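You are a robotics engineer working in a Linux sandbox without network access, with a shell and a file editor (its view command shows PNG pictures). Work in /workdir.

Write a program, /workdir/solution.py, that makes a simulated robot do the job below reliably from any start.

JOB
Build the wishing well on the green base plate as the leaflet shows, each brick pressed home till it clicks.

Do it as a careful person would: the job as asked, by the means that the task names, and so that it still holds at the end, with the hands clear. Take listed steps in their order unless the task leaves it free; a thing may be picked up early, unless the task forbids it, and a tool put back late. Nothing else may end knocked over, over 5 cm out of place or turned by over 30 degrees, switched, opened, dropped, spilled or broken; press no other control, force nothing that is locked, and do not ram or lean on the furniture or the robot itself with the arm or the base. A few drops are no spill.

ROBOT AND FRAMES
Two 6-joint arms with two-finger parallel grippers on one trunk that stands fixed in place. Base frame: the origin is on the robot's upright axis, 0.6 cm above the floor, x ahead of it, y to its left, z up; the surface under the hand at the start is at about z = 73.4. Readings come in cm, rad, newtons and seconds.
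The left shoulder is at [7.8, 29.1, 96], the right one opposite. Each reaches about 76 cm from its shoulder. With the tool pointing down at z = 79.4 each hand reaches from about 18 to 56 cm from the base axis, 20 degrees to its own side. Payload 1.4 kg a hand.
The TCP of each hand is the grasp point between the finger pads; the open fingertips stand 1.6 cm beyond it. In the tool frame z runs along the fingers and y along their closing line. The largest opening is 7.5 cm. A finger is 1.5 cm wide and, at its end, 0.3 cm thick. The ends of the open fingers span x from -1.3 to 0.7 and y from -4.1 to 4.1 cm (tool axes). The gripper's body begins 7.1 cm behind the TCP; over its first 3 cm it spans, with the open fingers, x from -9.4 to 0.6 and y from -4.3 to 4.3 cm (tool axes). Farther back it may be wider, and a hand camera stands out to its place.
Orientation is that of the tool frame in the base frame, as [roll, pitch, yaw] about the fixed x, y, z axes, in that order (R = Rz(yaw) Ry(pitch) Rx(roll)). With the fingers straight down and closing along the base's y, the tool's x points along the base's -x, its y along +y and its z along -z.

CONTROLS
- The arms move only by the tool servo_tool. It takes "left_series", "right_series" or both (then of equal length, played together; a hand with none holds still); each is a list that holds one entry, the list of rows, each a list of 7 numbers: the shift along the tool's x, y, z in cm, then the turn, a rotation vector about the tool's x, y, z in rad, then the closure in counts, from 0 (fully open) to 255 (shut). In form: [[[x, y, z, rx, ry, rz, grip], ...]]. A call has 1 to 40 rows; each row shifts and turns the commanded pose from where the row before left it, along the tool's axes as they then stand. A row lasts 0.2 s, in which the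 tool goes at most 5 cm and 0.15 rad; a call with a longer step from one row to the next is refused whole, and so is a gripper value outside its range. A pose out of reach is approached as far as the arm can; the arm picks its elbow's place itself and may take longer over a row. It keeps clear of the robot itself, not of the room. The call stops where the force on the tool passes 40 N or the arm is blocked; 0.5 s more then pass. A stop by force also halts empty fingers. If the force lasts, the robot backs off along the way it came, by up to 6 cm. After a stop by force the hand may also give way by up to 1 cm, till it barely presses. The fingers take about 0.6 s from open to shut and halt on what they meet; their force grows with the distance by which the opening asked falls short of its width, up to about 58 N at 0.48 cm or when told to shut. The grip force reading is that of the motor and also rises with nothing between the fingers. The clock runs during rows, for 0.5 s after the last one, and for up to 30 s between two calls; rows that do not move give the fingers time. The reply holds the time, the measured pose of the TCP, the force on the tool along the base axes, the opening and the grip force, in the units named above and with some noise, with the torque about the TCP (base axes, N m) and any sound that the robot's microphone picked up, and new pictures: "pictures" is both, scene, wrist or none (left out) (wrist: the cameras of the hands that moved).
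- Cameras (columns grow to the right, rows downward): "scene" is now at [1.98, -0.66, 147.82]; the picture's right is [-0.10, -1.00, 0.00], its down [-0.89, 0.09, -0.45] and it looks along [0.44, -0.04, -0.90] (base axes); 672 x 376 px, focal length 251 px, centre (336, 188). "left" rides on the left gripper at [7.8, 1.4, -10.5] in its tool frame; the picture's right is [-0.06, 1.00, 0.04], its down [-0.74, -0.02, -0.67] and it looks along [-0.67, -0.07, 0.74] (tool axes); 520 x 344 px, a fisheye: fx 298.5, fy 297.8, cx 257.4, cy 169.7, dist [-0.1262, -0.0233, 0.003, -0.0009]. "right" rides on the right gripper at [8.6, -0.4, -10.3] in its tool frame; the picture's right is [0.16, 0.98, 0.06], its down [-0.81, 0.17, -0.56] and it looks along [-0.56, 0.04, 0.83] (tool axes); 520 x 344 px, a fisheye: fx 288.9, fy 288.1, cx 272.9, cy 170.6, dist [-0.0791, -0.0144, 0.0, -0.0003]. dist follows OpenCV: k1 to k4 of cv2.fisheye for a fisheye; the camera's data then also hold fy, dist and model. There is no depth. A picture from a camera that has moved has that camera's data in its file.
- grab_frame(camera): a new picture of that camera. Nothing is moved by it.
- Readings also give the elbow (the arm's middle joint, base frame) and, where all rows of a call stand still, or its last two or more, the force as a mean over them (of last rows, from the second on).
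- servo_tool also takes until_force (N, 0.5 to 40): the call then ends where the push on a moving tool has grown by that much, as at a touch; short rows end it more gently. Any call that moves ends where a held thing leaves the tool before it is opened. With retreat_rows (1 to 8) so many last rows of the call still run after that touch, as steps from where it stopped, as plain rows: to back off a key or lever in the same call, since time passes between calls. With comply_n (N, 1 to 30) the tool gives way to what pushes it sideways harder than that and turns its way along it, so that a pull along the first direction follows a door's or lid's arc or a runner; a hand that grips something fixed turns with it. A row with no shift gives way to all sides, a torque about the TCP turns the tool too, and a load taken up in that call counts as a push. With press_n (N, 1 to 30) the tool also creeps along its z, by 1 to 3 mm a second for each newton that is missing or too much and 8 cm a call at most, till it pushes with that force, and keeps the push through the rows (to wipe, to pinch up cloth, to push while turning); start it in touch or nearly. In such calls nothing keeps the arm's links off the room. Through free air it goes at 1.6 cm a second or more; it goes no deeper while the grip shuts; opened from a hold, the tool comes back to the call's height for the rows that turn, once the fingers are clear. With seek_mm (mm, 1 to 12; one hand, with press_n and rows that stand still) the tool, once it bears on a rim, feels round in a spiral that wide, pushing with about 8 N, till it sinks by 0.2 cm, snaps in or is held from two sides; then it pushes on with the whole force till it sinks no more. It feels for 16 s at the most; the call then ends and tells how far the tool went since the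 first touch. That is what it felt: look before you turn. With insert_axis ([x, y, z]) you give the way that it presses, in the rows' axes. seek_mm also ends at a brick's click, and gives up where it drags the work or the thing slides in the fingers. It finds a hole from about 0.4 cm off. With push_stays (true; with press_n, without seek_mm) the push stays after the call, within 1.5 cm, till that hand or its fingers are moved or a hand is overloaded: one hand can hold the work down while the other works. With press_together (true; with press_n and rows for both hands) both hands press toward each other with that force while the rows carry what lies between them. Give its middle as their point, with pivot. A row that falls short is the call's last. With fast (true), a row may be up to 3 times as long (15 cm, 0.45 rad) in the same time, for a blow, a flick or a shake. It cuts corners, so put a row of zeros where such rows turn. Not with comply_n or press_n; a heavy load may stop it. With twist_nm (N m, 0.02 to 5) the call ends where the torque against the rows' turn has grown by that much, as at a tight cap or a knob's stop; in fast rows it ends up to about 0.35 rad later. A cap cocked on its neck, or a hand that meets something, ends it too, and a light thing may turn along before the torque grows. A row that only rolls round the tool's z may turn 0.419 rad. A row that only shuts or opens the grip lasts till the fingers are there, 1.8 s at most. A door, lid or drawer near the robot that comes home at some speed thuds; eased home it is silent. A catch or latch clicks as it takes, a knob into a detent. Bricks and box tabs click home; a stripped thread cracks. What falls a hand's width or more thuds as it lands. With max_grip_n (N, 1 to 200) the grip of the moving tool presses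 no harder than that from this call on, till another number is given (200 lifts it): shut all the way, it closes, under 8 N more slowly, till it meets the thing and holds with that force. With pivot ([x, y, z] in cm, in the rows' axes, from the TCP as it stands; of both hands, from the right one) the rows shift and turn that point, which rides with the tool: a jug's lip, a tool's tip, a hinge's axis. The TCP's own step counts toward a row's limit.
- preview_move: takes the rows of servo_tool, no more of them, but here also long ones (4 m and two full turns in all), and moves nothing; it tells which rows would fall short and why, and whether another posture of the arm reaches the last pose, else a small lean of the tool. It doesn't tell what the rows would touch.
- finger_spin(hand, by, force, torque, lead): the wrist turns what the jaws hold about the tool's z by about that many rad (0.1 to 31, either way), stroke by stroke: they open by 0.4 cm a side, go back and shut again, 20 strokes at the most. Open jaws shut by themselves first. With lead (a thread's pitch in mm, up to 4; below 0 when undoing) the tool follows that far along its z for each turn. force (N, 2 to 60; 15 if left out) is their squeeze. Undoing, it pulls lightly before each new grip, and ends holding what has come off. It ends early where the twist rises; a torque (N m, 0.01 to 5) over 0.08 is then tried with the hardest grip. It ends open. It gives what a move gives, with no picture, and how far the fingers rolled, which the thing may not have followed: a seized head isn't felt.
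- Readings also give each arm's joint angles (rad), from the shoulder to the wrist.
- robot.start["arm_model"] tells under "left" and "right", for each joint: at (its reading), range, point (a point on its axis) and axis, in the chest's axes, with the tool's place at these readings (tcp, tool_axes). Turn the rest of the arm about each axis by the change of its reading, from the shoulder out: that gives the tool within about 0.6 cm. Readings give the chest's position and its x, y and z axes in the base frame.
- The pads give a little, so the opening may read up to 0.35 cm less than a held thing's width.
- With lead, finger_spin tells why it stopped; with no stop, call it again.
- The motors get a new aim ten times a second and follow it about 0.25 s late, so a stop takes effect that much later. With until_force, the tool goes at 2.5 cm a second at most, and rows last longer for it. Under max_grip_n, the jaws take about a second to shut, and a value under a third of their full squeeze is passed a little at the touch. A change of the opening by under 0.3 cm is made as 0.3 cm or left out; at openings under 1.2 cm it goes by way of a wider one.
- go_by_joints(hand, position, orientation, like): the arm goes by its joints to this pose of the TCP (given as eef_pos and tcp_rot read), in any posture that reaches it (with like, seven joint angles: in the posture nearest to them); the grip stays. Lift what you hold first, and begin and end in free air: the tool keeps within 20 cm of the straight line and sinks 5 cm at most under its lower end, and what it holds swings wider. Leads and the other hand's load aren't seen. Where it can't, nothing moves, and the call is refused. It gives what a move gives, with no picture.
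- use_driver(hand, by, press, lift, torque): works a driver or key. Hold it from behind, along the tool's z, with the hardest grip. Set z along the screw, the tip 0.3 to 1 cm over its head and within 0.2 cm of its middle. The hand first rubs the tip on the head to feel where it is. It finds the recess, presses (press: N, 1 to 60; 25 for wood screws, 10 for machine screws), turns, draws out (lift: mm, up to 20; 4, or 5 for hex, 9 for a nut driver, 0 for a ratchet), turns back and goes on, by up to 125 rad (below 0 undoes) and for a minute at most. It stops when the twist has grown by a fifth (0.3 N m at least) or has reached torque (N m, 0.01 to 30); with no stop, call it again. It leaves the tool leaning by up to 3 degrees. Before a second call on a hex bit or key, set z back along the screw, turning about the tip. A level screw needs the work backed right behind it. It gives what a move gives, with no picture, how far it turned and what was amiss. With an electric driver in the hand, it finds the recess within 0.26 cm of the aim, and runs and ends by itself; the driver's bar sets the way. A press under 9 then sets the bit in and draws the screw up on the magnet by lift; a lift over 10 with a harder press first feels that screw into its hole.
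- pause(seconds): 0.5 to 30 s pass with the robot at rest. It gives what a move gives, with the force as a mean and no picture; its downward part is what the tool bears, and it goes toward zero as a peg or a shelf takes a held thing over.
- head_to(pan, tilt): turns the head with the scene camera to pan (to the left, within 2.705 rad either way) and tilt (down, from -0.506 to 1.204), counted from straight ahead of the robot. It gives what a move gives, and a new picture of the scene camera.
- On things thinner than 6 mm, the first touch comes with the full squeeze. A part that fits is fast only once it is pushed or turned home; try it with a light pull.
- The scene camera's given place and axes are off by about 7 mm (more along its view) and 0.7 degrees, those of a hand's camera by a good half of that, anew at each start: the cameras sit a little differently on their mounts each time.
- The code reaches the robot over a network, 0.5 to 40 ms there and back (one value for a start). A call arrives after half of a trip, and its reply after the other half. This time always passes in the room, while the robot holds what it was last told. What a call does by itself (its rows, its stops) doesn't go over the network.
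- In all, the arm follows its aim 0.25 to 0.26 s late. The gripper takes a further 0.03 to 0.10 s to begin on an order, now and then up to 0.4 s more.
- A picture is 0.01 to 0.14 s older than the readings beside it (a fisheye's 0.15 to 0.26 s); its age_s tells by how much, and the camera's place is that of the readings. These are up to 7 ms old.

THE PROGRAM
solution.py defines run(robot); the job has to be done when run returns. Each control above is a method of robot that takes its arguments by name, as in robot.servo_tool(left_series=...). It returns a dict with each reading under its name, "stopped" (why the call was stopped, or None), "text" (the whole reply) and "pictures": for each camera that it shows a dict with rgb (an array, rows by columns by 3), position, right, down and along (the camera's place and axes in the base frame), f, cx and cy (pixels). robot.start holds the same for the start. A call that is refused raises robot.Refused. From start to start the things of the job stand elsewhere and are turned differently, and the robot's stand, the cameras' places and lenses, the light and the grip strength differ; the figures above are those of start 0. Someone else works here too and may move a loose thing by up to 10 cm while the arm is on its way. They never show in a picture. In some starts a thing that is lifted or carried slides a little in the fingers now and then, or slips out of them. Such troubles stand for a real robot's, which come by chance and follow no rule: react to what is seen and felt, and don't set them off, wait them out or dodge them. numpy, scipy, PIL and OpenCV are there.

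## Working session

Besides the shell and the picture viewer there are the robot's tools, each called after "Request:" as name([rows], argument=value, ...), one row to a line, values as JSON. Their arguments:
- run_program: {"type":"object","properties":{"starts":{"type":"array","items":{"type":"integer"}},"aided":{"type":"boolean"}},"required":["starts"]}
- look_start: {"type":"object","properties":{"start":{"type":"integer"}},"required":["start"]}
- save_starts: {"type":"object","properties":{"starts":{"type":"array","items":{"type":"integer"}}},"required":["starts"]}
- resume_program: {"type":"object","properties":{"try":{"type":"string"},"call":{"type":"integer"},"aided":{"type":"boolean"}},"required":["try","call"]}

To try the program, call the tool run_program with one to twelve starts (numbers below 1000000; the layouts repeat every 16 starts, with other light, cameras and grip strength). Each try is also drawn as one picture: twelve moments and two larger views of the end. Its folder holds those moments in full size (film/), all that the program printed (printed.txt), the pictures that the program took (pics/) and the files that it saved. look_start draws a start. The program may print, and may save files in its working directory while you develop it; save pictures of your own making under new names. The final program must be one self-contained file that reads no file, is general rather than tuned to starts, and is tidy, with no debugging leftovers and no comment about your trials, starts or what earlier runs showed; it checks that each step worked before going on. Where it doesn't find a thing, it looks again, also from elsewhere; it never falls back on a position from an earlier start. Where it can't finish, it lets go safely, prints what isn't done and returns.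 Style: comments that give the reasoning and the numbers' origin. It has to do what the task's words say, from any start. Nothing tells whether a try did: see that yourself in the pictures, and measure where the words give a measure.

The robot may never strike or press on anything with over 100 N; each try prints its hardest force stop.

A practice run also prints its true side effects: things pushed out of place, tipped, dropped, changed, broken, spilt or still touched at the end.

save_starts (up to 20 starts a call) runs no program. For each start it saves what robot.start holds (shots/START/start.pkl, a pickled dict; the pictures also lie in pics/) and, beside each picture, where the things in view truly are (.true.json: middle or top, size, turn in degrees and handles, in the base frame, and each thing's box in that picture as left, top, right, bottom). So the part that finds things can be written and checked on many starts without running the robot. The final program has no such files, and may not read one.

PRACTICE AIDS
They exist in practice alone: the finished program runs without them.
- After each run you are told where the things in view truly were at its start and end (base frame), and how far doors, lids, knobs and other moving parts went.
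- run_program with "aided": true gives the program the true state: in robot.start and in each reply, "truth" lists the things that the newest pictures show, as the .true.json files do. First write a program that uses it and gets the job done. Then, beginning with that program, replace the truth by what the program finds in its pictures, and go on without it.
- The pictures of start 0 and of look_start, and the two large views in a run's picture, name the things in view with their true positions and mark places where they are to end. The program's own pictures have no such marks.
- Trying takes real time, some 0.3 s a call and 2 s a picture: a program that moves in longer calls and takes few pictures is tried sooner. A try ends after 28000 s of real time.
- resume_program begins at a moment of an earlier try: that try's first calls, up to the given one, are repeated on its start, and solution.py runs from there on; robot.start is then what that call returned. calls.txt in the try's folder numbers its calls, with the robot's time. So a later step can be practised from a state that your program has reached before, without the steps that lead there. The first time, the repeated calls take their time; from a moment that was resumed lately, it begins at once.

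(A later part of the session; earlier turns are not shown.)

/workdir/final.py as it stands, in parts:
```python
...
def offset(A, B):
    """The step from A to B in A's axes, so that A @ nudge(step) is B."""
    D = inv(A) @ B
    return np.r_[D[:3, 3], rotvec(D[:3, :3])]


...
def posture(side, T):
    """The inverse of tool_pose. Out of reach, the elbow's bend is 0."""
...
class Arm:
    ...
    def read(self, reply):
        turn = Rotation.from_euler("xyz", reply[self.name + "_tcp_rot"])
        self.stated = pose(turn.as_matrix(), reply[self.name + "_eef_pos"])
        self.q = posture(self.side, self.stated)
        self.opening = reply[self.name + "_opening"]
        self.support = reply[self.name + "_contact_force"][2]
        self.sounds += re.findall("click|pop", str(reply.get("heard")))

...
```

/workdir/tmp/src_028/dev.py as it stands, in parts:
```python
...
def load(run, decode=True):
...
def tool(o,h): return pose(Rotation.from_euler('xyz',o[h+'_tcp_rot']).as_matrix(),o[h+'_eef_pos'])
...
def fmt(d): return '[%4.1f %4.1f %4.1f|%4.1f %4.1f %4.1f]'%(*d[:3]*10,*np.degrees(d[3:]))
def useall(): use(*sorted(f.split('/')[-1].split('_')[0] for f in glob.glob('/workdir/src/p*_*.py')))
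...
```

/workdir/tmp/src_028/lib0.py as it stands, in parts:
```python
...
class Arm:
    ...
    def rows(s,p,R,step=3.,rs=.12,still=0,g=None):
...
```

View /workdir/tmp/m.png

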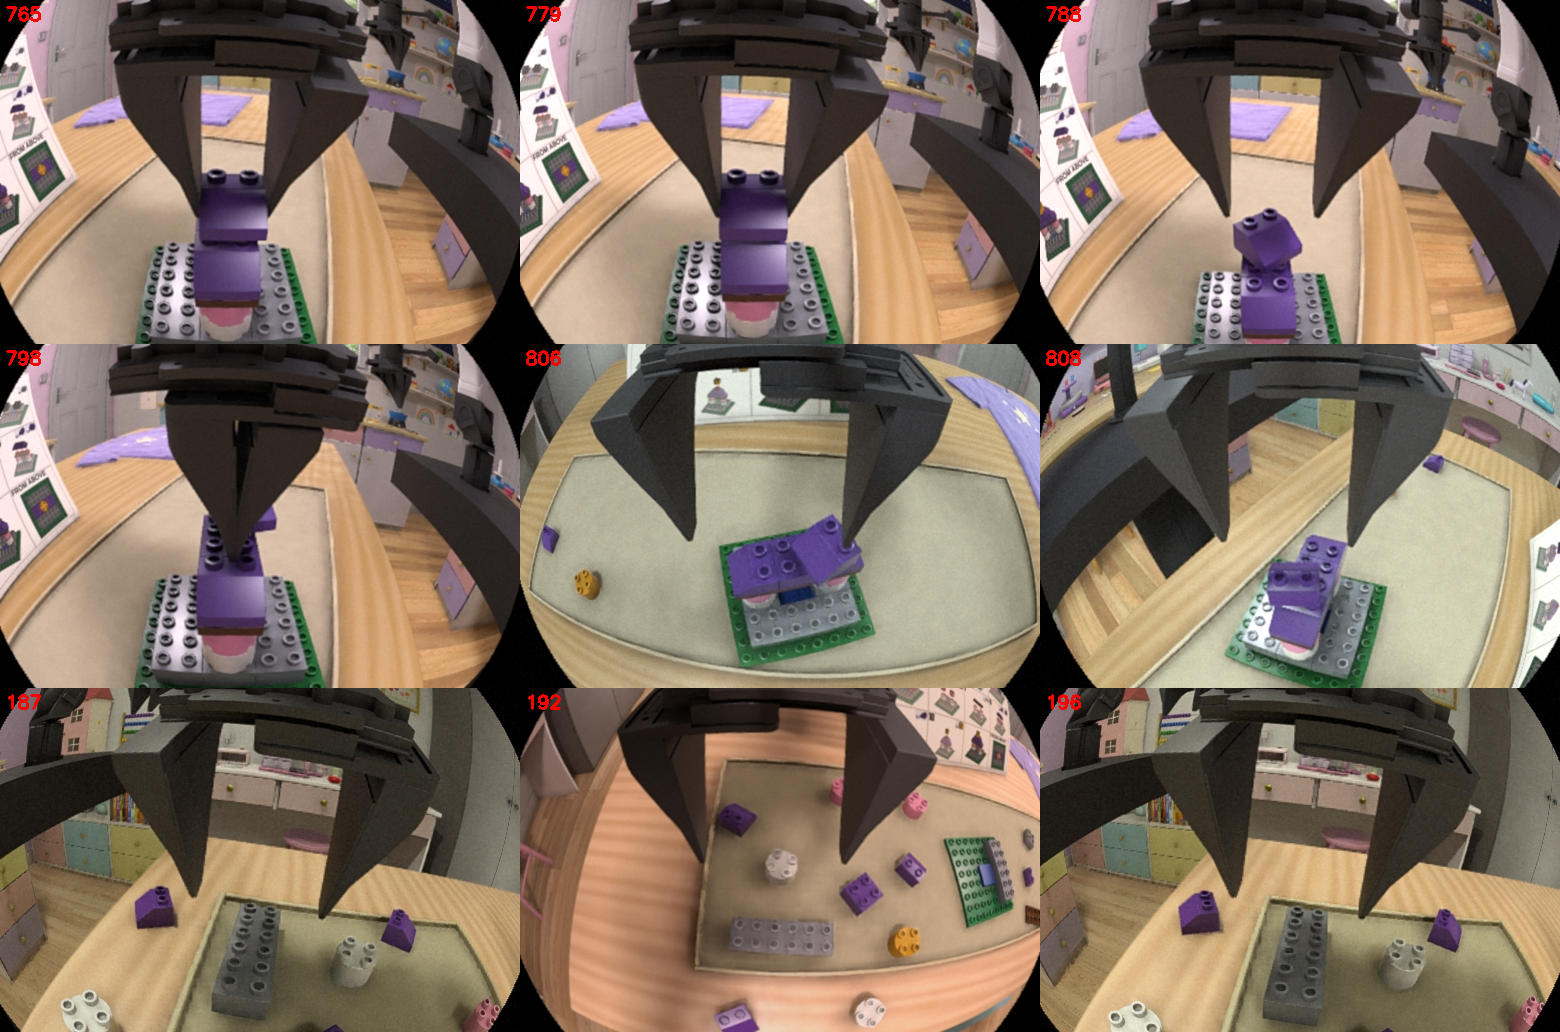

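```bash
cd /workdir && cat > tmp/rd.py <<'EOF'
exec(open('src/dev.py').read()); useall()
for spec in sys.argv[1:]:
    run,a,b=spec.split(':'); L={e[0]:e for e in load('runs/'+run,False)}; P0=None; print(run)
    for n in range(int(a),int(b)+1):
        _,nm,k,o=L[n]; h='left' if 'left_series' in k else 'right'; rows=np.array(k[h+'_series'][0]); T=tool(o,h)
        if P0 is None: P0=T; print('q',posture(1 if h=='left' else -1,T))
        print(n,'%.1f'%o['time_s'],len(rows),int(rows[-1,6]),'cmd',fmt(rows[:,:6].sum(0)),'at',fmt(offset(P0,T)),'F(tool)',T[:3,:3].T@o[h+'_contact_force'],o[h+'_opening'],o.get('heard') or '')
EOF
python tmp/rd.py 029_start137:779:788 028_start75:564:573 029_start137:720:730; cat tmp/hov.py; sed -n 1,30p tmp/t2.py
```

```text
029_start137
q [-0.83  0.82  0.89  1.04 -0.22 -0.56]
779 1194.7 1 255 cmd [ 0.0  0.0  0.0| 0.0  0.0  0.0] at [ 0.0  0.0  0.0| 0.0  0.0  0.0] F(tool) [ 0.08 -1.34 -0.75] 3.06 
780 1197.6 5 255 cmd [24.4 -10.8 18.1| 2.7  4.9 -0.9] at [ 0.5 -0.7  0.8| 0.1  0.3  0.2] F(tool) [-4.9   2.1  -6.35] 3.06 
781 1199.4 6 255 cmd [28.6 -10.7 22.0| 2.8  5.8 -1.1] at [ 2.2 -2.5  2.4| 0.4  0.9 -0.0] F(tool) [ -4.23  -1.72 -14.84] 3.06 
782 1201.1 6 255 cmd [27.8 -11.2 22.7| 2.9  6.0 -1.4] at [ 5.5 -4.1  4.0| 0.8  1.6 -0.1] F(tool) [ -8.34  -0.26 -20.27] 3.06 
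783 1202.5 4 255 cmd [-58.6 19.7 -49.8|-5.7 -12.0  2.9] at [-0.2 -1.5  0.9| 0.3  0.6 -0.0] F(tool) [-5.    2.05 -5.22] 3.06 
784 1203.8 3 255 cmd [-29.7 10.8 -22.0|-2.7 -5.7  1.2] at [-1.4 -1.4  0.5| 0.3  0.5  0.0] F(tool) [ 4.06 -3.09 -3.11] 3.06 
785 1204.8 2 255 cmd [-7.6  2.3 -5.1|-0.6 -1.2  0.3] at [-3.1 -1.8 -0.1| 0.3  0.3  0.0] F(tool) [ 2.9  -2.43 -1.78] 3.06 
786 1206.2 1 112 cmd [ 0.0  0.0  0.0| 0.0  0.0  0.0] at [-2.8 -1.3 -0.2| 0.2  0.3  0.0] F(tool) [-0.22  0.25  0.33] 4.16 
787 1207.5 4 112 cmd [-18.3  0.3 -40.0| 0.1  0.2 -0.1] at [-19.6 -0.9 -35.7| 0.5  0.8 -0.1] F(tool) [ 1.29 -0.68  0.38] 4.16 
788 1208.3 1 112 cmd [ 0.0  0.0  0.0| 0.0  0.0  0.0] at [-19.5 -0.9 -35.6| 0.5  0.8 -0.1] F(tool) [1.04 0.04 1.06] 4.16 
028_start75
q [ 0.81  0.82  1.1   1.   -0.   -0.05]
564 893.8 1 255 cmd [ 0.0  0.0  0.0| 0.0  0.0  0.0] at [ 0.0  0.0  0.0| 0.0  0.0  0.0] F(tool) [ 0.23  0.   -1.49] 3.07 
565 895.8 4 255 cmd [16.3 -0.2 15.7|-0.0  3.3 -0.0] at [ 0.8  0.6  1.1|-0.0  0.2 -0.2] F(tool) [-2.08  0.02 -8.04] 3.07 
566 897.3 5 255 cmd [19.1 -0.2 19.3| 0.1  3.9 -0.2] at [ 1.5  1.2  2.1|-0.2  0.3 -0.3] F(tool) [ -4.44   0.77 -14.36] 3.07 
567 898.6 4 255 cmd [18.8 -0.3 19.1| 0.0  3.9 -0.1] at [ 2.4  1.6  3.7|-0.2  0.8 -0.4] F(tool) [ -2.64   0.72 -20.3 ] 3.07 
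568 899.8 3 255 cmd [-40.4  2.5 -41.7|-0.4 -8.3 -0.1] at [ 0.4  2.2  1.0|-0.1  0.8 -0.6] F(tool) [ 1.75 -0.48 -5.51] 3.07 
569 900.7 2 255 cmd [-17.0  1.3 -18.6|-0.1 -3.1 -0.2] at [ 1.0  1.3 -0.5|-0.1  0.9 -0.5] F(tool) [ 3.23 -0.26 -0.09] 3.07 
570 901.6 2 255 cmd [-3.2 -0.7 -5.6|-0.0 -0.7 -0.0] at [-0.4  0.8 -2.2|-0.1  1.0 -0.5] F(tool) [ 1.18 -0.3  -0.56] 3.07 
571 902.5 1 112 cmd [ 0.0  0.0  0.0| 0.0  0.0  0.0] at [-1.0  0.1 -2.6|-0.3  0.9 -0.7] F(tool) [-3.21  0.87  1.84] 4.17 
572 903.9 4 112 cmd [-9.7 -0.8 -45.0|-0.2  0.2 -0.1] at [-8.1 -0.4 -42.9|-0.3  1.4 -0.7] F(tool) [ 2.27 -0.45 -0.17] 4.17 
573 904.6 1 112 cmd [ 0.0  0.0  0.0| 0.0  0.0  0.0] at [-8.2  0.1 -43.1|-0.3  1.4 -0.8] F(tool) [ 0.55 -1.01  1.3 ] 4.17 
029_start137
q [0.57 0.53 1.43 1.04 0.26 1.23]
720 1109.5 2 255 cmd [ 2.1  6.2 -1.3|-1.0  0.3  0.7] at [ 0.0  0.0  0.0| 0.0  0.0  0.0] F(tool) [-1.   -1.43 -2.96] 3.06 
721 1110.2 1 255 cmd [ 0.0  0.0  0.0| 0.0  0.0  0.0] at [ 0.0  0.0  0.0|-0.0 -0.0 -0.1] F(tool) [-0.84 -1.93 -1.83] 3.06 
722 1111.8 2 255 cmd [ 3.7 -1.5 -1.4| 0.1  1.4  0.0] at [ 1.3 -0.3 -0.4|-0.1  0.5 -0.1] F(tool) [-0.1   1.55 -1.52] 3.06 
723 1112.6 1 255 cmd [ 1.9 -0.9 -0.5| 0.2  0.4  0.1] at [ 3.9 -0.7 -0.4|-0.0  1.1 -0.2] F(tool) [-0.58 -0.04 -0.56] 3.06 
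724 1113.3 1 255 cmd [-1.5  2.0  1.3|-0.1 -0.9 -0.1] at [ 3.1 -0.8 -0.4|-0.1  1.1 -0.3] F(tool) [-1.19 -0.47 -2.66] 3.06 
725 1114.1 1 255 cmd [ 0.0  0.0  0.0| 0.0  0.0  0.0] at [ 3.1 -0.8 -0.4|-0.1  1.1 -0.3] F(tool) [-0.82 -1.11 -2.31] 3.06 
726 1116.2 4 255 cmd [ 7.9 11.8 13.3|-2.9  1.4  0.7] at [ 2.7  0.5  1.2|-0.0  1.1 -0.6] F(tool) [-1.65 -1.37 -7.57] 3.06 
727 1117.6 4 255 cmd [ 9.6 15.8 17.0|-3.5  1.5  0.7] at [ 4.5  1.7  4.4|-0.2  1.0 -0.7] F(tool) [ -3.51   0.4  -11.94] 3.06 
728 1119.0 4 255 cmd [11.7 15.3 18.2|-3.7  1.6  0.9] at [ 5.6  3.5  6.0|-0.4  1.2 -0.6] F(tool) [ -5.73  -1.74 -19.1 ] 3.06 
729 1120.1 3 255 cmd [-21.6 -29.5 -34.6| 7.7 -3.5 -2.1] at [ 4.0  0.4  3.5| 0.2  0.9 -0.8] F(tool) [-3.09 -1.87 -7.65] 3.06 
730 1121.1 2 255 cmd [-10.1 -15.2 -15.9| 3.6 -1.6 -1.0] at [ 4.3 -0.3  2.7| 0.5  0.8 -0.8] F(tool) [ 0.02  2.49 -2.78] 3.06 
import sys
exec(open('src/dev.py').read()); useall()
K={k.name:k for k in globals().values() if isinstance(k,Kind)}
ims=[]
for spec in sys.argv[1:]:
    run,n,name=spec.split(':'); run=glob.glob('runs/'+run)[0]; n=int(n)
    L={e[0]:e for e in load(run,False)}; S=states(run); st=S[n]
    v=mkview(L[n][3],st); C=inv(v.camera); tip=(v.camera@inv(st['mount']))[:3,3]
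    k,T=min([(K[k],T) for k,T in st['stock'] if name in k],key=lambda e:norm(e[1][:3,3]-tip))
    m,T2=match_near(v,k,T,2.2)
    print(spec,T[:3,3],'match %.2f'%m,T2[:3,3],'shows %.2f'%v.shows(k,C@T2),np.round(colour_of(v,k,C@T2),2),[(t['centre']) for t in L[n][3]['truth'] if kind_of(t['name']) is k])
    ims.append(v.rgb[::-1,::-1])
mont(ims,3,0.8)
exec(open('src/dev.py').read()); useall()
def site_at(run,n):
    B=snap(run,0); S=B.site; st=states('runs/'+run)[n]; K={k.name:k for k in globals().values() if isinstance(k,Kind)}
    S.plate=st['plate']; S.well=[(K[k],T,i) for i,(k,T) in enumerate(st['well'])]; S.stock=[Brick(K[k],T) for k,T in st['stock']]; S.astray=None
    return B,S,st
if __name__=='__main__':
  ims=[]
  for spec in sys.argv[1:]:
    run,ns,kind=spec.split(':'); L={e[0]:e for e in load('runs/'+run,False)}
    for n in map(int,ns.split(',')):
        B,S,st=site_at(run,n); v=mkview(L[n][3],st); S.astray=globals()[kind]; t=time.time()
        found=[b for b in S.scan(v) if b.kind is S.astray]
        print(n,'%.1fs'%(time.time()-t),[(b.middle.round(1),'m%.2f'%b.match,round(tilt_of(b.pose)/DEG),round(b.score)) for b in found],[t['centre'] for t in L[n][3].get('truth',[]) if kind_of(t['name']) is S.astray])
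        ims.append(overlay(v,[(b.kind,inv(v.camera)@b.pose,i) for i,b in enumerate(found)],(60,0,460,260),Z=2))
  mont(ims,2,0.75)
```

```bash
cd /workdir && wc -l src/*.py solution.py && ls runs | tail -15 && cat mk.sh && cat mkfinal.py
```

```text
    93 src/dev.py
    17 src/hook_drill.py
    20 src/hook_drop.py
    70 src/lib0.py
    40 src/lib1.py
    91 src/lib2.py
   122 src/p1_geometry.py
   186 src/p2_shapes.py
   367 src/p3_vision.py
    59 src/p4_kinematics.py
    92 src/p5_survey.py
   169 src/p6_arm.py
   193 src/p7_find.py
    64 src/p8_plan.py
   262 src/p9_site.py
   227 src/pa_choose.py
   527 src/pb_build.py
    64 src/rec.py
  2332 solution.py
  4995 total
028_start81
028_start84
028_start85
029_start129
029_start130
029_start131
029_start132
029_start133
029_start135
029_start136
029_start137
029_start138
029_start142
029_start143
029_start148
cd /workdir; cat src/p[1-9a-z]_*.py src/rec.py > solution.py; python -c "
import ast;ast.parse(open('solution.py').read())"; python -m pyflakes solution.py 2>/dev/null | head
import glob,re,ast
s=''.join(open(f).read() for f in sorted(glob.glob('/workdir/src/p[1-9a-z]_*.py')))
s=''.join(l for l in s.splitlines(True) if not re.search(r'(?<![\w.])log\(|self\.note|self\.dbg',l)).rstrip()+'\n'
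ast.parse(s); open('/workdir/final.py','w').write(s)
for i,l in enumerate(s.split('\n'),1):
    if len(l)>100: print(i,l)
print(len(s.split('\n')),'lines')
```

```bash
cd /workdir && cat src/pb_build.py
```

```text
# --------------------------------------------------------------------------------------
# Building
# --------------------------------------------------------------------------------------

BEARING_DOWN = 3.0  # N; enough to find the studs, and little enough to slide on them
# Pressing forces (N). The arm bends under load and cocks a brick that it holds, so the hardest
# presses are left to the fingertips, under which the brick is free to lie flat. Calls stop at 40.
PRESSES_HELD, PRESSES_FREE = (9, 16, 23), (13, 25, 36)
# Ways to search the table: the camera's distance, pictures in a row, and the hand's turn.
SEARCHES = ((28, 5, 0.0), (22, 7, 0.8), (24, 6, -0.8))


def clicked(arm):
    """A brick clicks as it goes home, and pops if it comes loose again."""
    return arm.sounds.count("click") > arm.sounds.count("pop")


class Builder:
    def __init__(self, robot):
        self.robot, self.site = robot, Site(robot)
        self.planner = Planner(self.site)
        self.to_do = list(LEAFLET)
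        self.pending = None  # the move whose brick has touched its studs, but is not yet home
        self.presses = 0  # how often that brick has been pressed from above
        self.searches = 0  # how often the brick that is due has been searched for
        self.last_seen = self.origin = None  # its last known place, and its pose when it was taken

    # ---- Finding and taking a brick ----

    def find(self, kind):
        """The loose bricks of a kind. A missing one is looked for, each time from elsewhere."""
        site, tray = self.site, self.site.tray

        def known(match=0.0):
            return [brick for brick in site.stock if brick.kind is kind and brick.match > match]

        needed = sum(entry[1] is kind for entry in self.to_do)
        if site.astray is not kind:
            site.astray = None
        if len(known()) < needed:
            distance, count, turn = SEARCHES[self.searches % len(SEARCHES)]
            site.astray = kind if self.searches else site.astray
            self.searches += 1
            goal = len(known(CLEAR_MATCH)) + needed - len(known())
            hx, hy = tray.half
            points = [apply(tray.frame, [x, y, 0])
                      for x in (-hx - 4, -4, hx - 6) for y in np.linspace(-hy - 4, hy + 6, count)]
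            points.sort(key=lambda point: norm(point - self.last_seen))
            first = [np.r_[self.last_seen[:2], tray.frame[2, 3]], site.plate[:3, 3]]
            site.sweep(first + points, distance, turn, lambda: len(known(CLEAR_MATCH)) >= goal)
        if not known():
            raise Trouble(f"no {kind.name} is to be seen")
        # The set has no spares, so any beyond those still needed are chance patterns.
        bricks = sorted(known(), key=lambda brick: -brick.match)[:needed]
        return [brick for brick in bricks if site.on_plate(brick.middle)] or bricks

    def look_at(self, arm, brick, T):
        """Hovers over the pose T and looks whether the brick is still there, and what is by it."""
        self.last_seen = brick.middle
        back = 2.2 * brick.kind.long * T[:2, 0]  # else its near end would be outside the picture
        self.site.travel(arm, shift(*back, 5.5) @ T)
        self.site.scan(arm.look(), brick.middle)
        log("  hover", [(b.kind.name, round(b.match, 2), round(tilt_of(b.pose) / DEG), (b.middle - brick.middle).round(1)) for b in self.site.dbg])
        if self.site.on_plate(brick.middle) and brick in self.site.stock:
            self.site.stock.remove(brick)  # among built-in bricks, only a fresh sight will do
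        for other in self.site.stock:
            if other.kind is brick.kind and norm(other.middle - brick.middle) < 3:
                return other
        raise Trouble(f"the {brick.kind.name} is not where it was")

    def refine(self, arm, brick, reach, height_spread):
        """Measures a loose brick's pose again from close by."""
        view = arm.look()
        T = inv(view.camera) @ match_near(view, brick.kind, brick.pose, reach)[1]
        prior = near_to(T, [1, 1, height_spread, 0.01, 0.01, 0.1], brick.pose[:3, :3])
        T = right_row(view, brick.kind, view.fit(alone(brick.kind), T, prior, view.hand)[0])
        match = view.search(alone(brick.kind), T, 0)[0]
        log("  refine", fmt(offset(brick.pose, view.camera @ T)), "%.2f" % match)
        risen = (view.camera @ T - brick.pose)[2, 3]
        if match < 0.75 * GOOD_MATCH * view.shows(brick.kind, T) or abs(risen) > 1:
            self.site.stock.remove(brick)
            raise Trouble(f"the {brick.kind.name} has moved")
        brick.pose = view.camera @ T

    def straddle(self, arm, brick, grasp):
        """Lowers the open fingers round the brick, measuring it anew on the way."""
        hold = tip_corners(brick.pose @ grasp.T)[:, 2].min() - brick.bottom
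        depth = brick.top - brick.bottom - hold
        self.site.travel(arm, raised(approach(brick, grasp), depth + 1))
        self.refine(arm, brick, 2, 0.3)
        T = approach(brick, grasp)
        arm.settle(raised(T, depth + 0.3))
        # Pictures leave the height 2 mm open, so for a low hold the tips feel for the ground.
        feel = hold < 0.33
        touched = arm.sink(raised(T, -1.8 * feel))
        above = tip_corners(arm.pose)[:, 2].min() - brick.bottom
        log("  ground" if feel else "  down", "%.2f F %.1f" % (above, arm.support), touched)
        if touched and above > max(0.5, hold + 0.3):
            raise Trouble("the fingers came down on something")
        if feel:
            brick.pose = raised(brick.pose, max(above, -0.2))
        self.refine(arm, brick, 1.2, 0.02 if feel else 0.1)
        brick.pose = raised(brick.pose, 0.07 * feel)  # what the arm bends under that touch
        T = approach(brick, grasp)
        for _ in range(5):
            arm.settle(T)
            miss = (arm.pose - T)[:3, 3]
            if norm(miss[:2]) < 0.2 and abs(miss[2]) < (0.07 if feel else 0.12):
                break
        arm.play([arm.angles(T)])  # joints that are left wound up slip on as the fingers shut

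    def pick(self, move, seats):
        """Takes the brick up. Returns the move as it is after a close look at the brick."""
        arm, site = move.grasp.arm, self.site
        arm.gap = 6.0
        brick = self.look_at(arm, move.brick, approach(move.brick, move.grasp))
        move = self.planner.choose([brick], seats, arm)
        if move.brick is None:
            raise Trouble(f"the {brick.kind.name} needs another plan")
        grasp, kind, obstacles = move.grasp, brick.kind, site.obstacles(brick)
        log("  grasp", arm.name, grasp.tilt, grasp.skew, "cost %.1f" % move.cost, "seat" if move.spot is None else move.spot[:3, 3])
        self.planner.failures.append(approach(brick, grasp))
        # The room beside the brick is shared evenly between it and its neighbours.
        room = obstacles.gap(approach(brick, grasp), hand_balls(arm, 2 * PITCH))
        arm.gap = 2 * PITCH + np.clip(room, 0.7, 1.8) + abs(grasp.skew) / 30
        self.straddle(arm, brick, grasp)
        arm.grip(0)
        # Closing has centred the brick between the fingers and squared it to them.
        slack = offset(arm.pose, approach(brick, grasp)) * [1, 0, 1, 0, 1, 0]
        log("  shut", fmt(slack), arm.opening)
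        if not 2.8 < arm.opening < 3.3 + abs(grasp.skew) / 15:
            self.let_go(arm)
            raise Trouble(f"the fingers did not get hold of the {kind.name}")
        site.stock.remove(brick)
        arm.load = Brick(kind, nudge(slack) @ inv(grasp.T))
        self.origin = arm.pose @ arm.load.pose
        arm.move(raised(arm.pose, 3))
        self.see_load(arm, arm.look())
        self.planner.failures.pop()
        return move

    def see_load(self, arm, view, others=()):
        """Measures how the brick sits in the fingers; it may have slid or tipped."""
        kind, before = arm.load.kind, arm.load.pose
        if arm.opening < 2.7:
            raise Trouble(f"the {kind.name} has slipped from the fingers")
        pads, to_camera = shift(0, 0, TIP_Z - 0.5), inv(arm.mount)

        def fitted(T, spread):
            T, gain = view.fit(alone(kind), T,
                               lambda T: offset(pads, arm.mount @ T @ inv(before) @ pads) / spread,
                               view.hand + list(others))
            # A hard shadow on its top can look like a tip, so a turn counts against a pose.
            doubt = 1 + 1.5 * norm(offset(before, arm.mount @ T)[3:])
            return gain * view.search(alone(kind), T, 0, view.hand)[0] / doubt, T

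        tries = []
        for angle in np.array([0, -7, 7, -15, 15, -25, 25]) * DEG:
            tipped = pads @ pose(rot_y(angle)) @ inv(pads) @ before
            match, T = view.search(alone(kind), to_camera @ tipped, 0.9, view.hand)
            tries.append((match - 0.3 * abs(angle), T))
        score, T = fitted(to_camera @ before, [0.3, 0.1, 0.12, 0.02, 0.015, 0.05])
        choices = [(1.15 * score, T)]  # another pose has to be clearly better than the old one
        for _, T in ranked(tries)[-2:]:
            if norm(offset(choices[0][1], best(tries)[1])) > 0.15:
                choices.append(fitted(T, [0.3, 0.1, 0.4, 0.02, 0.15, 0.05]))
        arm.load.pose = arm.mount @ right_row(view, kind, best(choices)[1], others)
        self.note = "%s m%.2f%s" % (fmt(offset(pads, arm.load.pose @ inv(before) @ pads)), view.search(alone(kind), best(choices)[1], 0, view.hand)[0], " SLID" * (best(choices) is not choices[0]))
        self.dbg = [(round(s / score, 2), fmt(offset(pads, arm.mount @ T @ inv(before) @ pads))) for s, T in choices]
        if not others: log("  load", self.note)

    def let_go(self, arm):
        """Opens and lifts the hand. Fingers that jam between studs come free as they shut and
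        open again a little higher."""
        if not arm.gap:  # let go under load, a brick may spring away
            arm.push(0.5 * UP, tool_tip(arm.pose))
        arm.load, gap = None, arm.gap or np.clip(arm.opening + 1, LOOSE, WIDEST)
        for _ in range(4):
            arm.grip(gap)
            if arm.opening > 3.6:
                arm.move(raised(arm.pose, 4.5), pace=1.5)
                return
            log("   JAMMED", arm.opening)
            arm.settle(raised(arm.pose, 0.4), free=False)
            arm.grip(0)
        raise Trouble("the fingers do not open")

    def set_down(self, arm, spot):
        """Sets the brick down loose, at about that pose. If the way down is blocked there, it
        goes back to where it was taken."""
        load = arm.load
        for spot in (spot, self.origin):
            T, self.last_seen = spot @ inv(load.pose), spot[:3, 3]
            self.site.travel(arm, raised(T, 2.5))
            arm.sink(raised(T, -2))
            log("  set down", fmt(offset(spot, arm.pose @ load.pose)))
            if (arm.pose - T)[2, 3] < 1.2:
                break
            self.planner.failures += [T, T]
        if tilt_of(spot) < 10 * DEG:  # else it tips over, and has to be looked for
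            self.site.stock.append(Brick(load.kind, levelled(arm.pose @ load.pose)))
        self.let_go(arm)

    def rake(self, brick):
        """Draws a brick along the ground, with the shut fingertips on its top."""
        arm, T, way = self.planner.rake(brick)
        arm.gap = 6.0
        seen = self.look_at(arm, brick, raised(T, -1))
        T = shift(*seen.middle - brick.middle) @ T
        arm.gap = 0
        arm.move(raised(T, 1.5))
        arm.sink(raised(T, -1.6))
        start = arm.pose
        for share in np.linspace(0, 1, int(norm(way) / 2) + 1):
            arm.push(-2.5 * UP, tool_tip(arm.pose), arm.angles(shift(*way * share) @ start))
        seen.pose = shift(*(arm.pose - start)[:2, 3], 0) @ seen.pose
        log("  raked", way, (start - T)[:3, 3], (arm.pose - start)[:3, 3])
        arm.move(raised(arm.pose, 3))

    # ---- Seating it ----

    def neighbours(self, seat):
        """(direction, height) of the bricks that a seat touches at its sides."""
        beside = []
        for other, T, _ in self.site.well:
            if abs((T - seat)[2, 3]) < 0.1 and norm((T - seat)[:2, 3]) < 2.9 * PITCH:
                corners = apply(inv(seat) @ T, other.corners)[:, :2]
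                beside.append((np.sign(corners).mean(0), other.height))
        return beside

    def measure(self, arm, seat):
        """The step from the seat to the held brick, both seen in one picture, and the line of
        sight to it, scaled to a height of 1."""
        site, view = self.site, arm.look()
        site.track(view, moved(inv(arm.mount) @ arm.load.pose, alone(arm.load.kind)))
        self.see_load(arm, view, moved(inv(view.camera) @ site.plate, site.well))
        miss = offset(site.plate @ seat, arm.pose @ arm.load.pose)
        sight = miss[:3] - (inv(site.plate @ seat) @ view.camera)[:3, 3]
        log("   miss", fmt(miss), "hand", self.note)
        return miss, sight / sight[2]

    def at_rest(self, seat, place, sight, lowest):
        """Where a brick most likely is that something bears over its seat.

        A picture tells a direction to half a millimetre and a distance three times worse. So
        the brick is put where on the line of sight it can rest: caught by the studs (down to
        the lowest height), on top of them, on a neighbour, or stuck between two."""
        beside, options = self.neighbours(seat), [(6, place)]
        for level in [*np.arange(STUD_H, lowest - 0.02, -0.03), *(height for _, height in beside)]:
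            spot = place + sight * (level - place[2])
            faults = [max(spot[:2] @ way, 0) for way, height in beside if height > level]
            faults.append(min((max(-spot[:2] @ way, 0) for way, height in beside
                               if height == level), default=0))
            faults.append(norm(spot[:2]) if level < STUD_H else 0.08)
            options.append((((level - place[2]) / 0.13) ** 2 + (norm(faults) / 0.05) ** 2, spot))
        return cheapest(options)[1]

    def slide(self, arm, seat, miss, stuck):
        """Slides the brick back by its miss, and a little more, while it bears on the studs.

        Friction makes the joints miss by a millimetre, and the studs allow half of that. But
        once they have caught the brick, the loose base plate just goes along with it. If it
        has been stuck, it goes farther, and along one row of studs and then the other."""
        goal, start = self.site.plate @ seat, arm.pose
        back = -miss[:2] * ((1, 1), (0, 1), (1, 0))[stuck]
        way = goal[:3, :2] @ back / (norm(back) + 1e-6)
        q = arm.angles(goal @ shift(*miss[:2] + back, miss[2]) @ inv(goal @ nudge(miss)) @ start)
        point = (start @ arm.load.pose)[:3, 3]
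        for sideways in (0.4, 0.8, 1.2, 1.7, 2.3, 3):
            arm.push(sideways * way - BEARING_DOWN * UP, point, q, pace=0.3)
            gone = ((arm.pose - start) @ arm.load.pose)[:3, 3]
            if gone @ way > norm(back) + 0.12 + 0.08 * stuck or gone[2] < -0.25:
                break
        log("   slide", stuck, sideways, (goal[:3, :3].T @ gone * 10).round(1))

    def press(self, arm, point, forces):
        """Presses down harder and harder till it clicks, and eases off again.

        Then a held brick is let go before the load is gone: the unbending arm would prise it up."""
        self.dbg = start, heard = arm.pose, len(arm.sounds)
        for force in forces:
            arm.push(-force * UP, point, pace=0.9, still=1)
            if clicked(arm):
                break
        log("   press", force, arm.sounds[heard:], ((arm.pose - start)[:3, 3] * 10).round(1))
        arm.push(-0.3 * force * UP, point, pace=2.5)
        arm.gap = LOOSE if arm.load and clicked(arm) else 0
        arm.push(-UP, point, pace=1.5)

    def berth(self, seat):
        """A brick comes down this far from its seat, so as to miss the neighbours' edges."""
        return -0.3 * sum((way for way, _ in self.neighbours(seat)), np.zeros(2))

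    def tool_over(self, arm, seat, height):
        return self.site.plate @ seat @ shift(*self.berth(seat), height) @ inv(arm.load.pose)

    def bring_over(self, arm, seat):
        """Carries the brick to just over its seat, correcting by what the pictures show."""
        shoulder = max((height for _, height in self.neighbours(seat)), default=0)
        summit = max(kind.top + (T - seat)[2, 3] for kind, T, _ in self.site.well)
        for _ in range(3):
            self.site.travel(arm, self.tool_over(arm, seat, summit + 1.6))
            if norm(self.measure(arm, seat)[0][:2]) < 1.2:
                break
        for _ in range(5):
            arm.settle(self.tool_over(arm, seat, shoulder + 0.85))
            self.measure(arm, seat)
            left = offset(self.tool_over(arm, seat, 0) @ arm.load.pose, arm.pose @ arm.load.pose)
            if norm(left[:2]) < 0.35 and norm(left[3:]) < 2.5 * DEG:
                return
        raise Trouble(f"the {arm.load.kind.name} does not come to rest over its seat")

    def feel_for_studs(self, arm, seat):
        """Lowers the held brick, and slides it till the studs catch it.

        A picture hardly tells a near miss from a catch, so it has to stay put through a slide."""
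        kind, slid, stuck, place = arm.load.kind, False, 0, 9 * UP
        for _ in range(12):
            if place[2] > STUD_H + 0.01:
                arm.sink(self.tool_over(arm, seat, 0))
            arm.push(-BEARING_DOWN * UP, (arm.pose @ arm.load.pose)[:3, 3])
            miss, sight = self.measure(arm, seat)
            before, place = place, self.at_rest(seat, miss[:3], sight, 0.26)
            log("    rests", (place * 10).round(1))
            stuck = stuck + 1 if norm(place - before) < 0.07 else 0
            square = norm(place[:2]) < 0.15 and abs(miss[5]) < 0.04 / kind.half[0] ** 0.4
            caught = place[2] < STUD_H - 0.01 and (stuck > 1 or square and place[2] > 0.2)
            if clicked(arm) or slid and caught:
                return
            if norm(place[:2]) > 0.7 or norm(miss[3:5]) > 6 * DEG or stuck > 2:
                arm.move(raised(arm.pose, 1), self.tool_over(arm, seat, place[2] + 0.8))
                self.measure(arm, seat)
                place = 9 * UP
            else:  # from a neighbour's top it has to go to its berth first
                aside = self.berth(seat) * (place[2] > STUD_H + 0.2)
                self.slide(arm, seat, np.r_[place[:2] - aside, place[2], miss[3:]], stuck)
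                slid = True
        raise Trouble(f"the {kind.name} does not find its studs")

    def put_on(self, move):
        """Seats the held brick, presses it and lets go."""
        arm, self.pending = move.grasp.arm, None
        self.feel_for_studs(arm, move.seat)
        self.pending = move
        if arm.load.kind is not TILE:  # it is so low that the fingers would jam between the studs
            self.press(arm, (arm.pose @ arm.load.pose)[:3, 3], PRESSES_HELD)
        self.let_go(arm)

    def see_seat(self, arm, kind, seat):
        """The step from a seat to the brick that stands on it. None if there is none."""
        site, view = self.site, arm.look()
        site.track(view, moved(inv(view.camera) @ site.plate @ seat, alone(kind)))
        plate = inv(view.camera) @ site.plate
        well = moved(plate, site.well)
        match, T = view.search(alone(kind), plate @ seat @ shift(0, 0, 0.15), 0.6)
        prior = near_to(plate @ seat, [0.2, 0.2, 0.3, 0.05, 0.05, 0.05])
        T = right_row(view, kind, view.fit(alone(kind), T, prior, view.hand + well)[0], well)
        miss = offset(plate @ seat, T)
        sight = miss[:3] - inv(plate @ seat)[:3, 3]
        self.dbg = miss[2]
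        miss[:3] = self.at_rest(seat, miss[:3], sight / sight[2], 0)
        log("   check", fmt(miss), "rawz %.1f" % (self.dbg * 10), "m%.2f" % match, arm.sounds)
        return miss if match > 0.25 and norm(miss[:2]) < 0.6 and miss[2] > -0.3 else None

    def press_on_top(self, arm, point):
        """Presses on a point with the lower corner of the shut fingertips."""
        corners = tip_corners(arm.pose)
        share = np.clip(0.5 + (corners[0, 2] - corners[1, 2]) / 0.25, 0.1, 0.9)
        T = shift(*point - (1 - share) * corners[0] - share * corners[1]) @ arm.pose
        if arm.gap:
            arm.grip(0)
        arm.move(raised(T, 1.2))
        arm.sink(raised(T, -1.2))
        self.press(arm, apply(arm.pose @ inv(T), point), PRESSES_FREE)
        arm.move(raised(arm.pose, 2.5))

    def make_sure(self):
        """The pending brick has to look home and to have clicked.

        Till then it is pressed from above where it stands highest. A long one takes more force
        than the arm may give, so it goes down end by end. One that will not sink is seated anew."""
        site, move = self.site, self.pending
        grasp, seat, arm, kind = move.grasp, move.seat, move.grasp.arm, move.brick.kind
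        rounds = 6 if kind.long else 4
        for count in range(rounds + 1):
            above = raised(site.plate @ seat @ grasp.T, 4.5)
            if norm((arm.pose - above)[:3, 3]) > 2.5:
                site.travel(arm, above)
            miss = self.see_seat(arm, kind, seat)
            if miss is None:
                site.lost = clicked(arm)  # then it cannot have gone, so the view must be wrong
                if not site.lost:
                    self.pending, self.last_seen = None, (site.plate @ seat)[:3, 3]
                    site.stock.append(Brick(kind, raised(site.plate @ seat, STUD_H)))
                raise Trouble(f"the {kind.name} is not on its seat")
            # Clicks at the same moment are heard as one, so after pops the last sound decides.
            heard = clicked(arm) or (arm.sounds[-1:] == ["click"] and self.presses > 1)
            askew = norm(miss[3:5]) > 5 * DEG or abs(miss[5]) > 3 * DEG
            aside, proud = norm(miss[:2]), miss[2]
            if aside < 0.2 and proud < 0.2 and (heard or self.presses > 11 and not askew):
                if not heard:
                    print(f"The {kind.name} sits flush, but no click was heard.")
                site.well.append((kind, seat, len(site.well)))
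                self.to_do = [entry for entry in self.to_do if norm((entry[2] - seat)[:3, 3]) > 0.1]
                self.pending, self.searches, site.vouched = None, 0, False
                self.planner.forgive_seats()
                return
            if aside > 0.15 or proud > 0.5 or count >= rounds / 2 and (askew or proud > 0.25):
                break
            if count == rounds:
                raise Trouble(f"the {kind.name} does not click")
            spot = np.clip(np.array([-miss[4], miss[3]]) / (3 * DEG), -0.55, 0.55)
            if kind.long:
                spot[0] = 3.0 * (-1) ** count
            elif kind is SLOPE:
                spot[0] = -0.45
            self.press_on_top(arm, apply(site.plate @ seat, [*spot, proud + kind.top]))
            self.presses += 1
        log("  REGRASP")
        T, arm.gap = levelled(site.plate @ seat @ nudge(miss)) @ grasp.T, LOOSE
        arm.move(raised(T, kind.top + 0.5))
        arm.sink(T)
        arm.grip(0)
        arm.load = Brick(kind, inv(grasp.T))
        self.put_on(move)

    # ---- The whole job ----

    def advance(self):
        """Makes one move toward the next brick of the leaflet."""
        if self.pending:
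            self.make_sure()
            return
        step, kind, _ = self.to_do[0]
        seats = [seat for s, k, seat in self.to_do if (s, k) == (step, kind)]
        bricks = self.find(kind)
        move = self.planner.choose(bricks, seats)
        log("STEP", step, kind.name, "t=%.0f" % self.robot.last["time_s"], "cost %.1f" % move.cost, move.brick and move.brick.middle)
        if move.brick is None:
            self.rake(min(bricks, key=lambda brick: brick.middle[0]))
            return
        arm = move.grasp.arm
        move = self.pick(move, seats)
        if move.seat is None:
            self.set_down(arm, move.spot)
            return
        self.planner.failures.append(self.site.plate @ move.seat @ move.grasp.T)
        self.bring_over(arm, move.seat)
        arm.sounds, self.presses = [], 0
        self.put_on(move)
        self.planner.failures.pop()

    def recover(self):
        """Empties the hands, gently, and lifts them clear. A brick that has touched its studs is
        left there, since it may hold fast and would take the loose base plate along."""
        site = self.site
        site.astray = self.to_do[0][1] if self.to_do else None
        for arm in site.working[:]:
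            arm.regain_aim()
            if arm.load and self.pending:
                self.let_go(arm)
            elif arm.load:
                arm.grip(0)
                if arm.opening < 1.5:
                    arm.load, self.last_seen = None, tool_tip(arm.pose)
            if site.tray and tool_tip(arm.pose)[2] < site.plate[2, 3] + 16:
                arm.move(raised(arm.pose, 3.5))
            if site.lost:
                site.relocate(arm)
            if arm.load:
                tool = inv(arm.load.pose)
                ways = self.planner.set_downs(arm.load.kind, arm, tool, site.obstacles())
                self.set_down(arm, cheapest([(0 if site.lost else np.inf, self.origin), *ways])[1])
        if site.lost:
            site.overlook()
            site.relocate(site.nearest_arm(site.plate[:3, 3]))
        if site.lost:
            raise Trouble("the base plate is not to be made out")

    def persist(self, action, done, tries):
        """Repeats an action till its purpose is served, putting things right after a mishap."""
        reasons, tidy = ["it took too many moves"], True
        for _ in range(tries):
            try:
                if not tidy:
                    self.recover()
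                tidy = True
                action()
                if done():
                    return
            except (Trouble, self.robot.Refused) as trouble:
                reasons.append(str(trouble))
                log("TROUBLE", trouble)
                tidy = False
                if reasons.count(str(trouble)) > 4:
                    break
        with suppress(Trouble, self.robot.Refused):
            self.recover()
        raise Trouble(reasons[-1])

    def take_stock(self):
        site = self.site
        hx, side = site.tray.half[0], site.working[0].side
        self.planner.face_plate()
        self.last_seen = site.plate[:3, 3]
        site.sweep([apply(site.tray.frame, [x, y * side, 0])
                    for y in (28, 0, -28) for x in (1 - hx, hx - 9)[::1 if y else -1]], 29)
        log("stock", sorted(b.kind.name for b in site.stock))

    def build(self):
        try:
            self.persist(self.site.get_bearings, lambda: True, 4)
            self.persist(self.take_stock, lambda: True, 3)
            while self.to_do:
                left = len(self.to_do)
                self.persist(self.advance, lambda: len(self.to_do) < left, 20)
            print("The wishing well is built.")
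        except Trouble as trouble:
            print(f"Stopped, since {trouble}. Not built in:",
                  ", ".join(f"{kind.name} (step {step})" for step, kind, _ in self.to_do))
        for arm in self.site.working[:]:
            with suppress(Trouble):
                self.persist(lambda: self.site.park(arm), lambda: True, 3)


def run(robot):
    Builder(robot).build()
```

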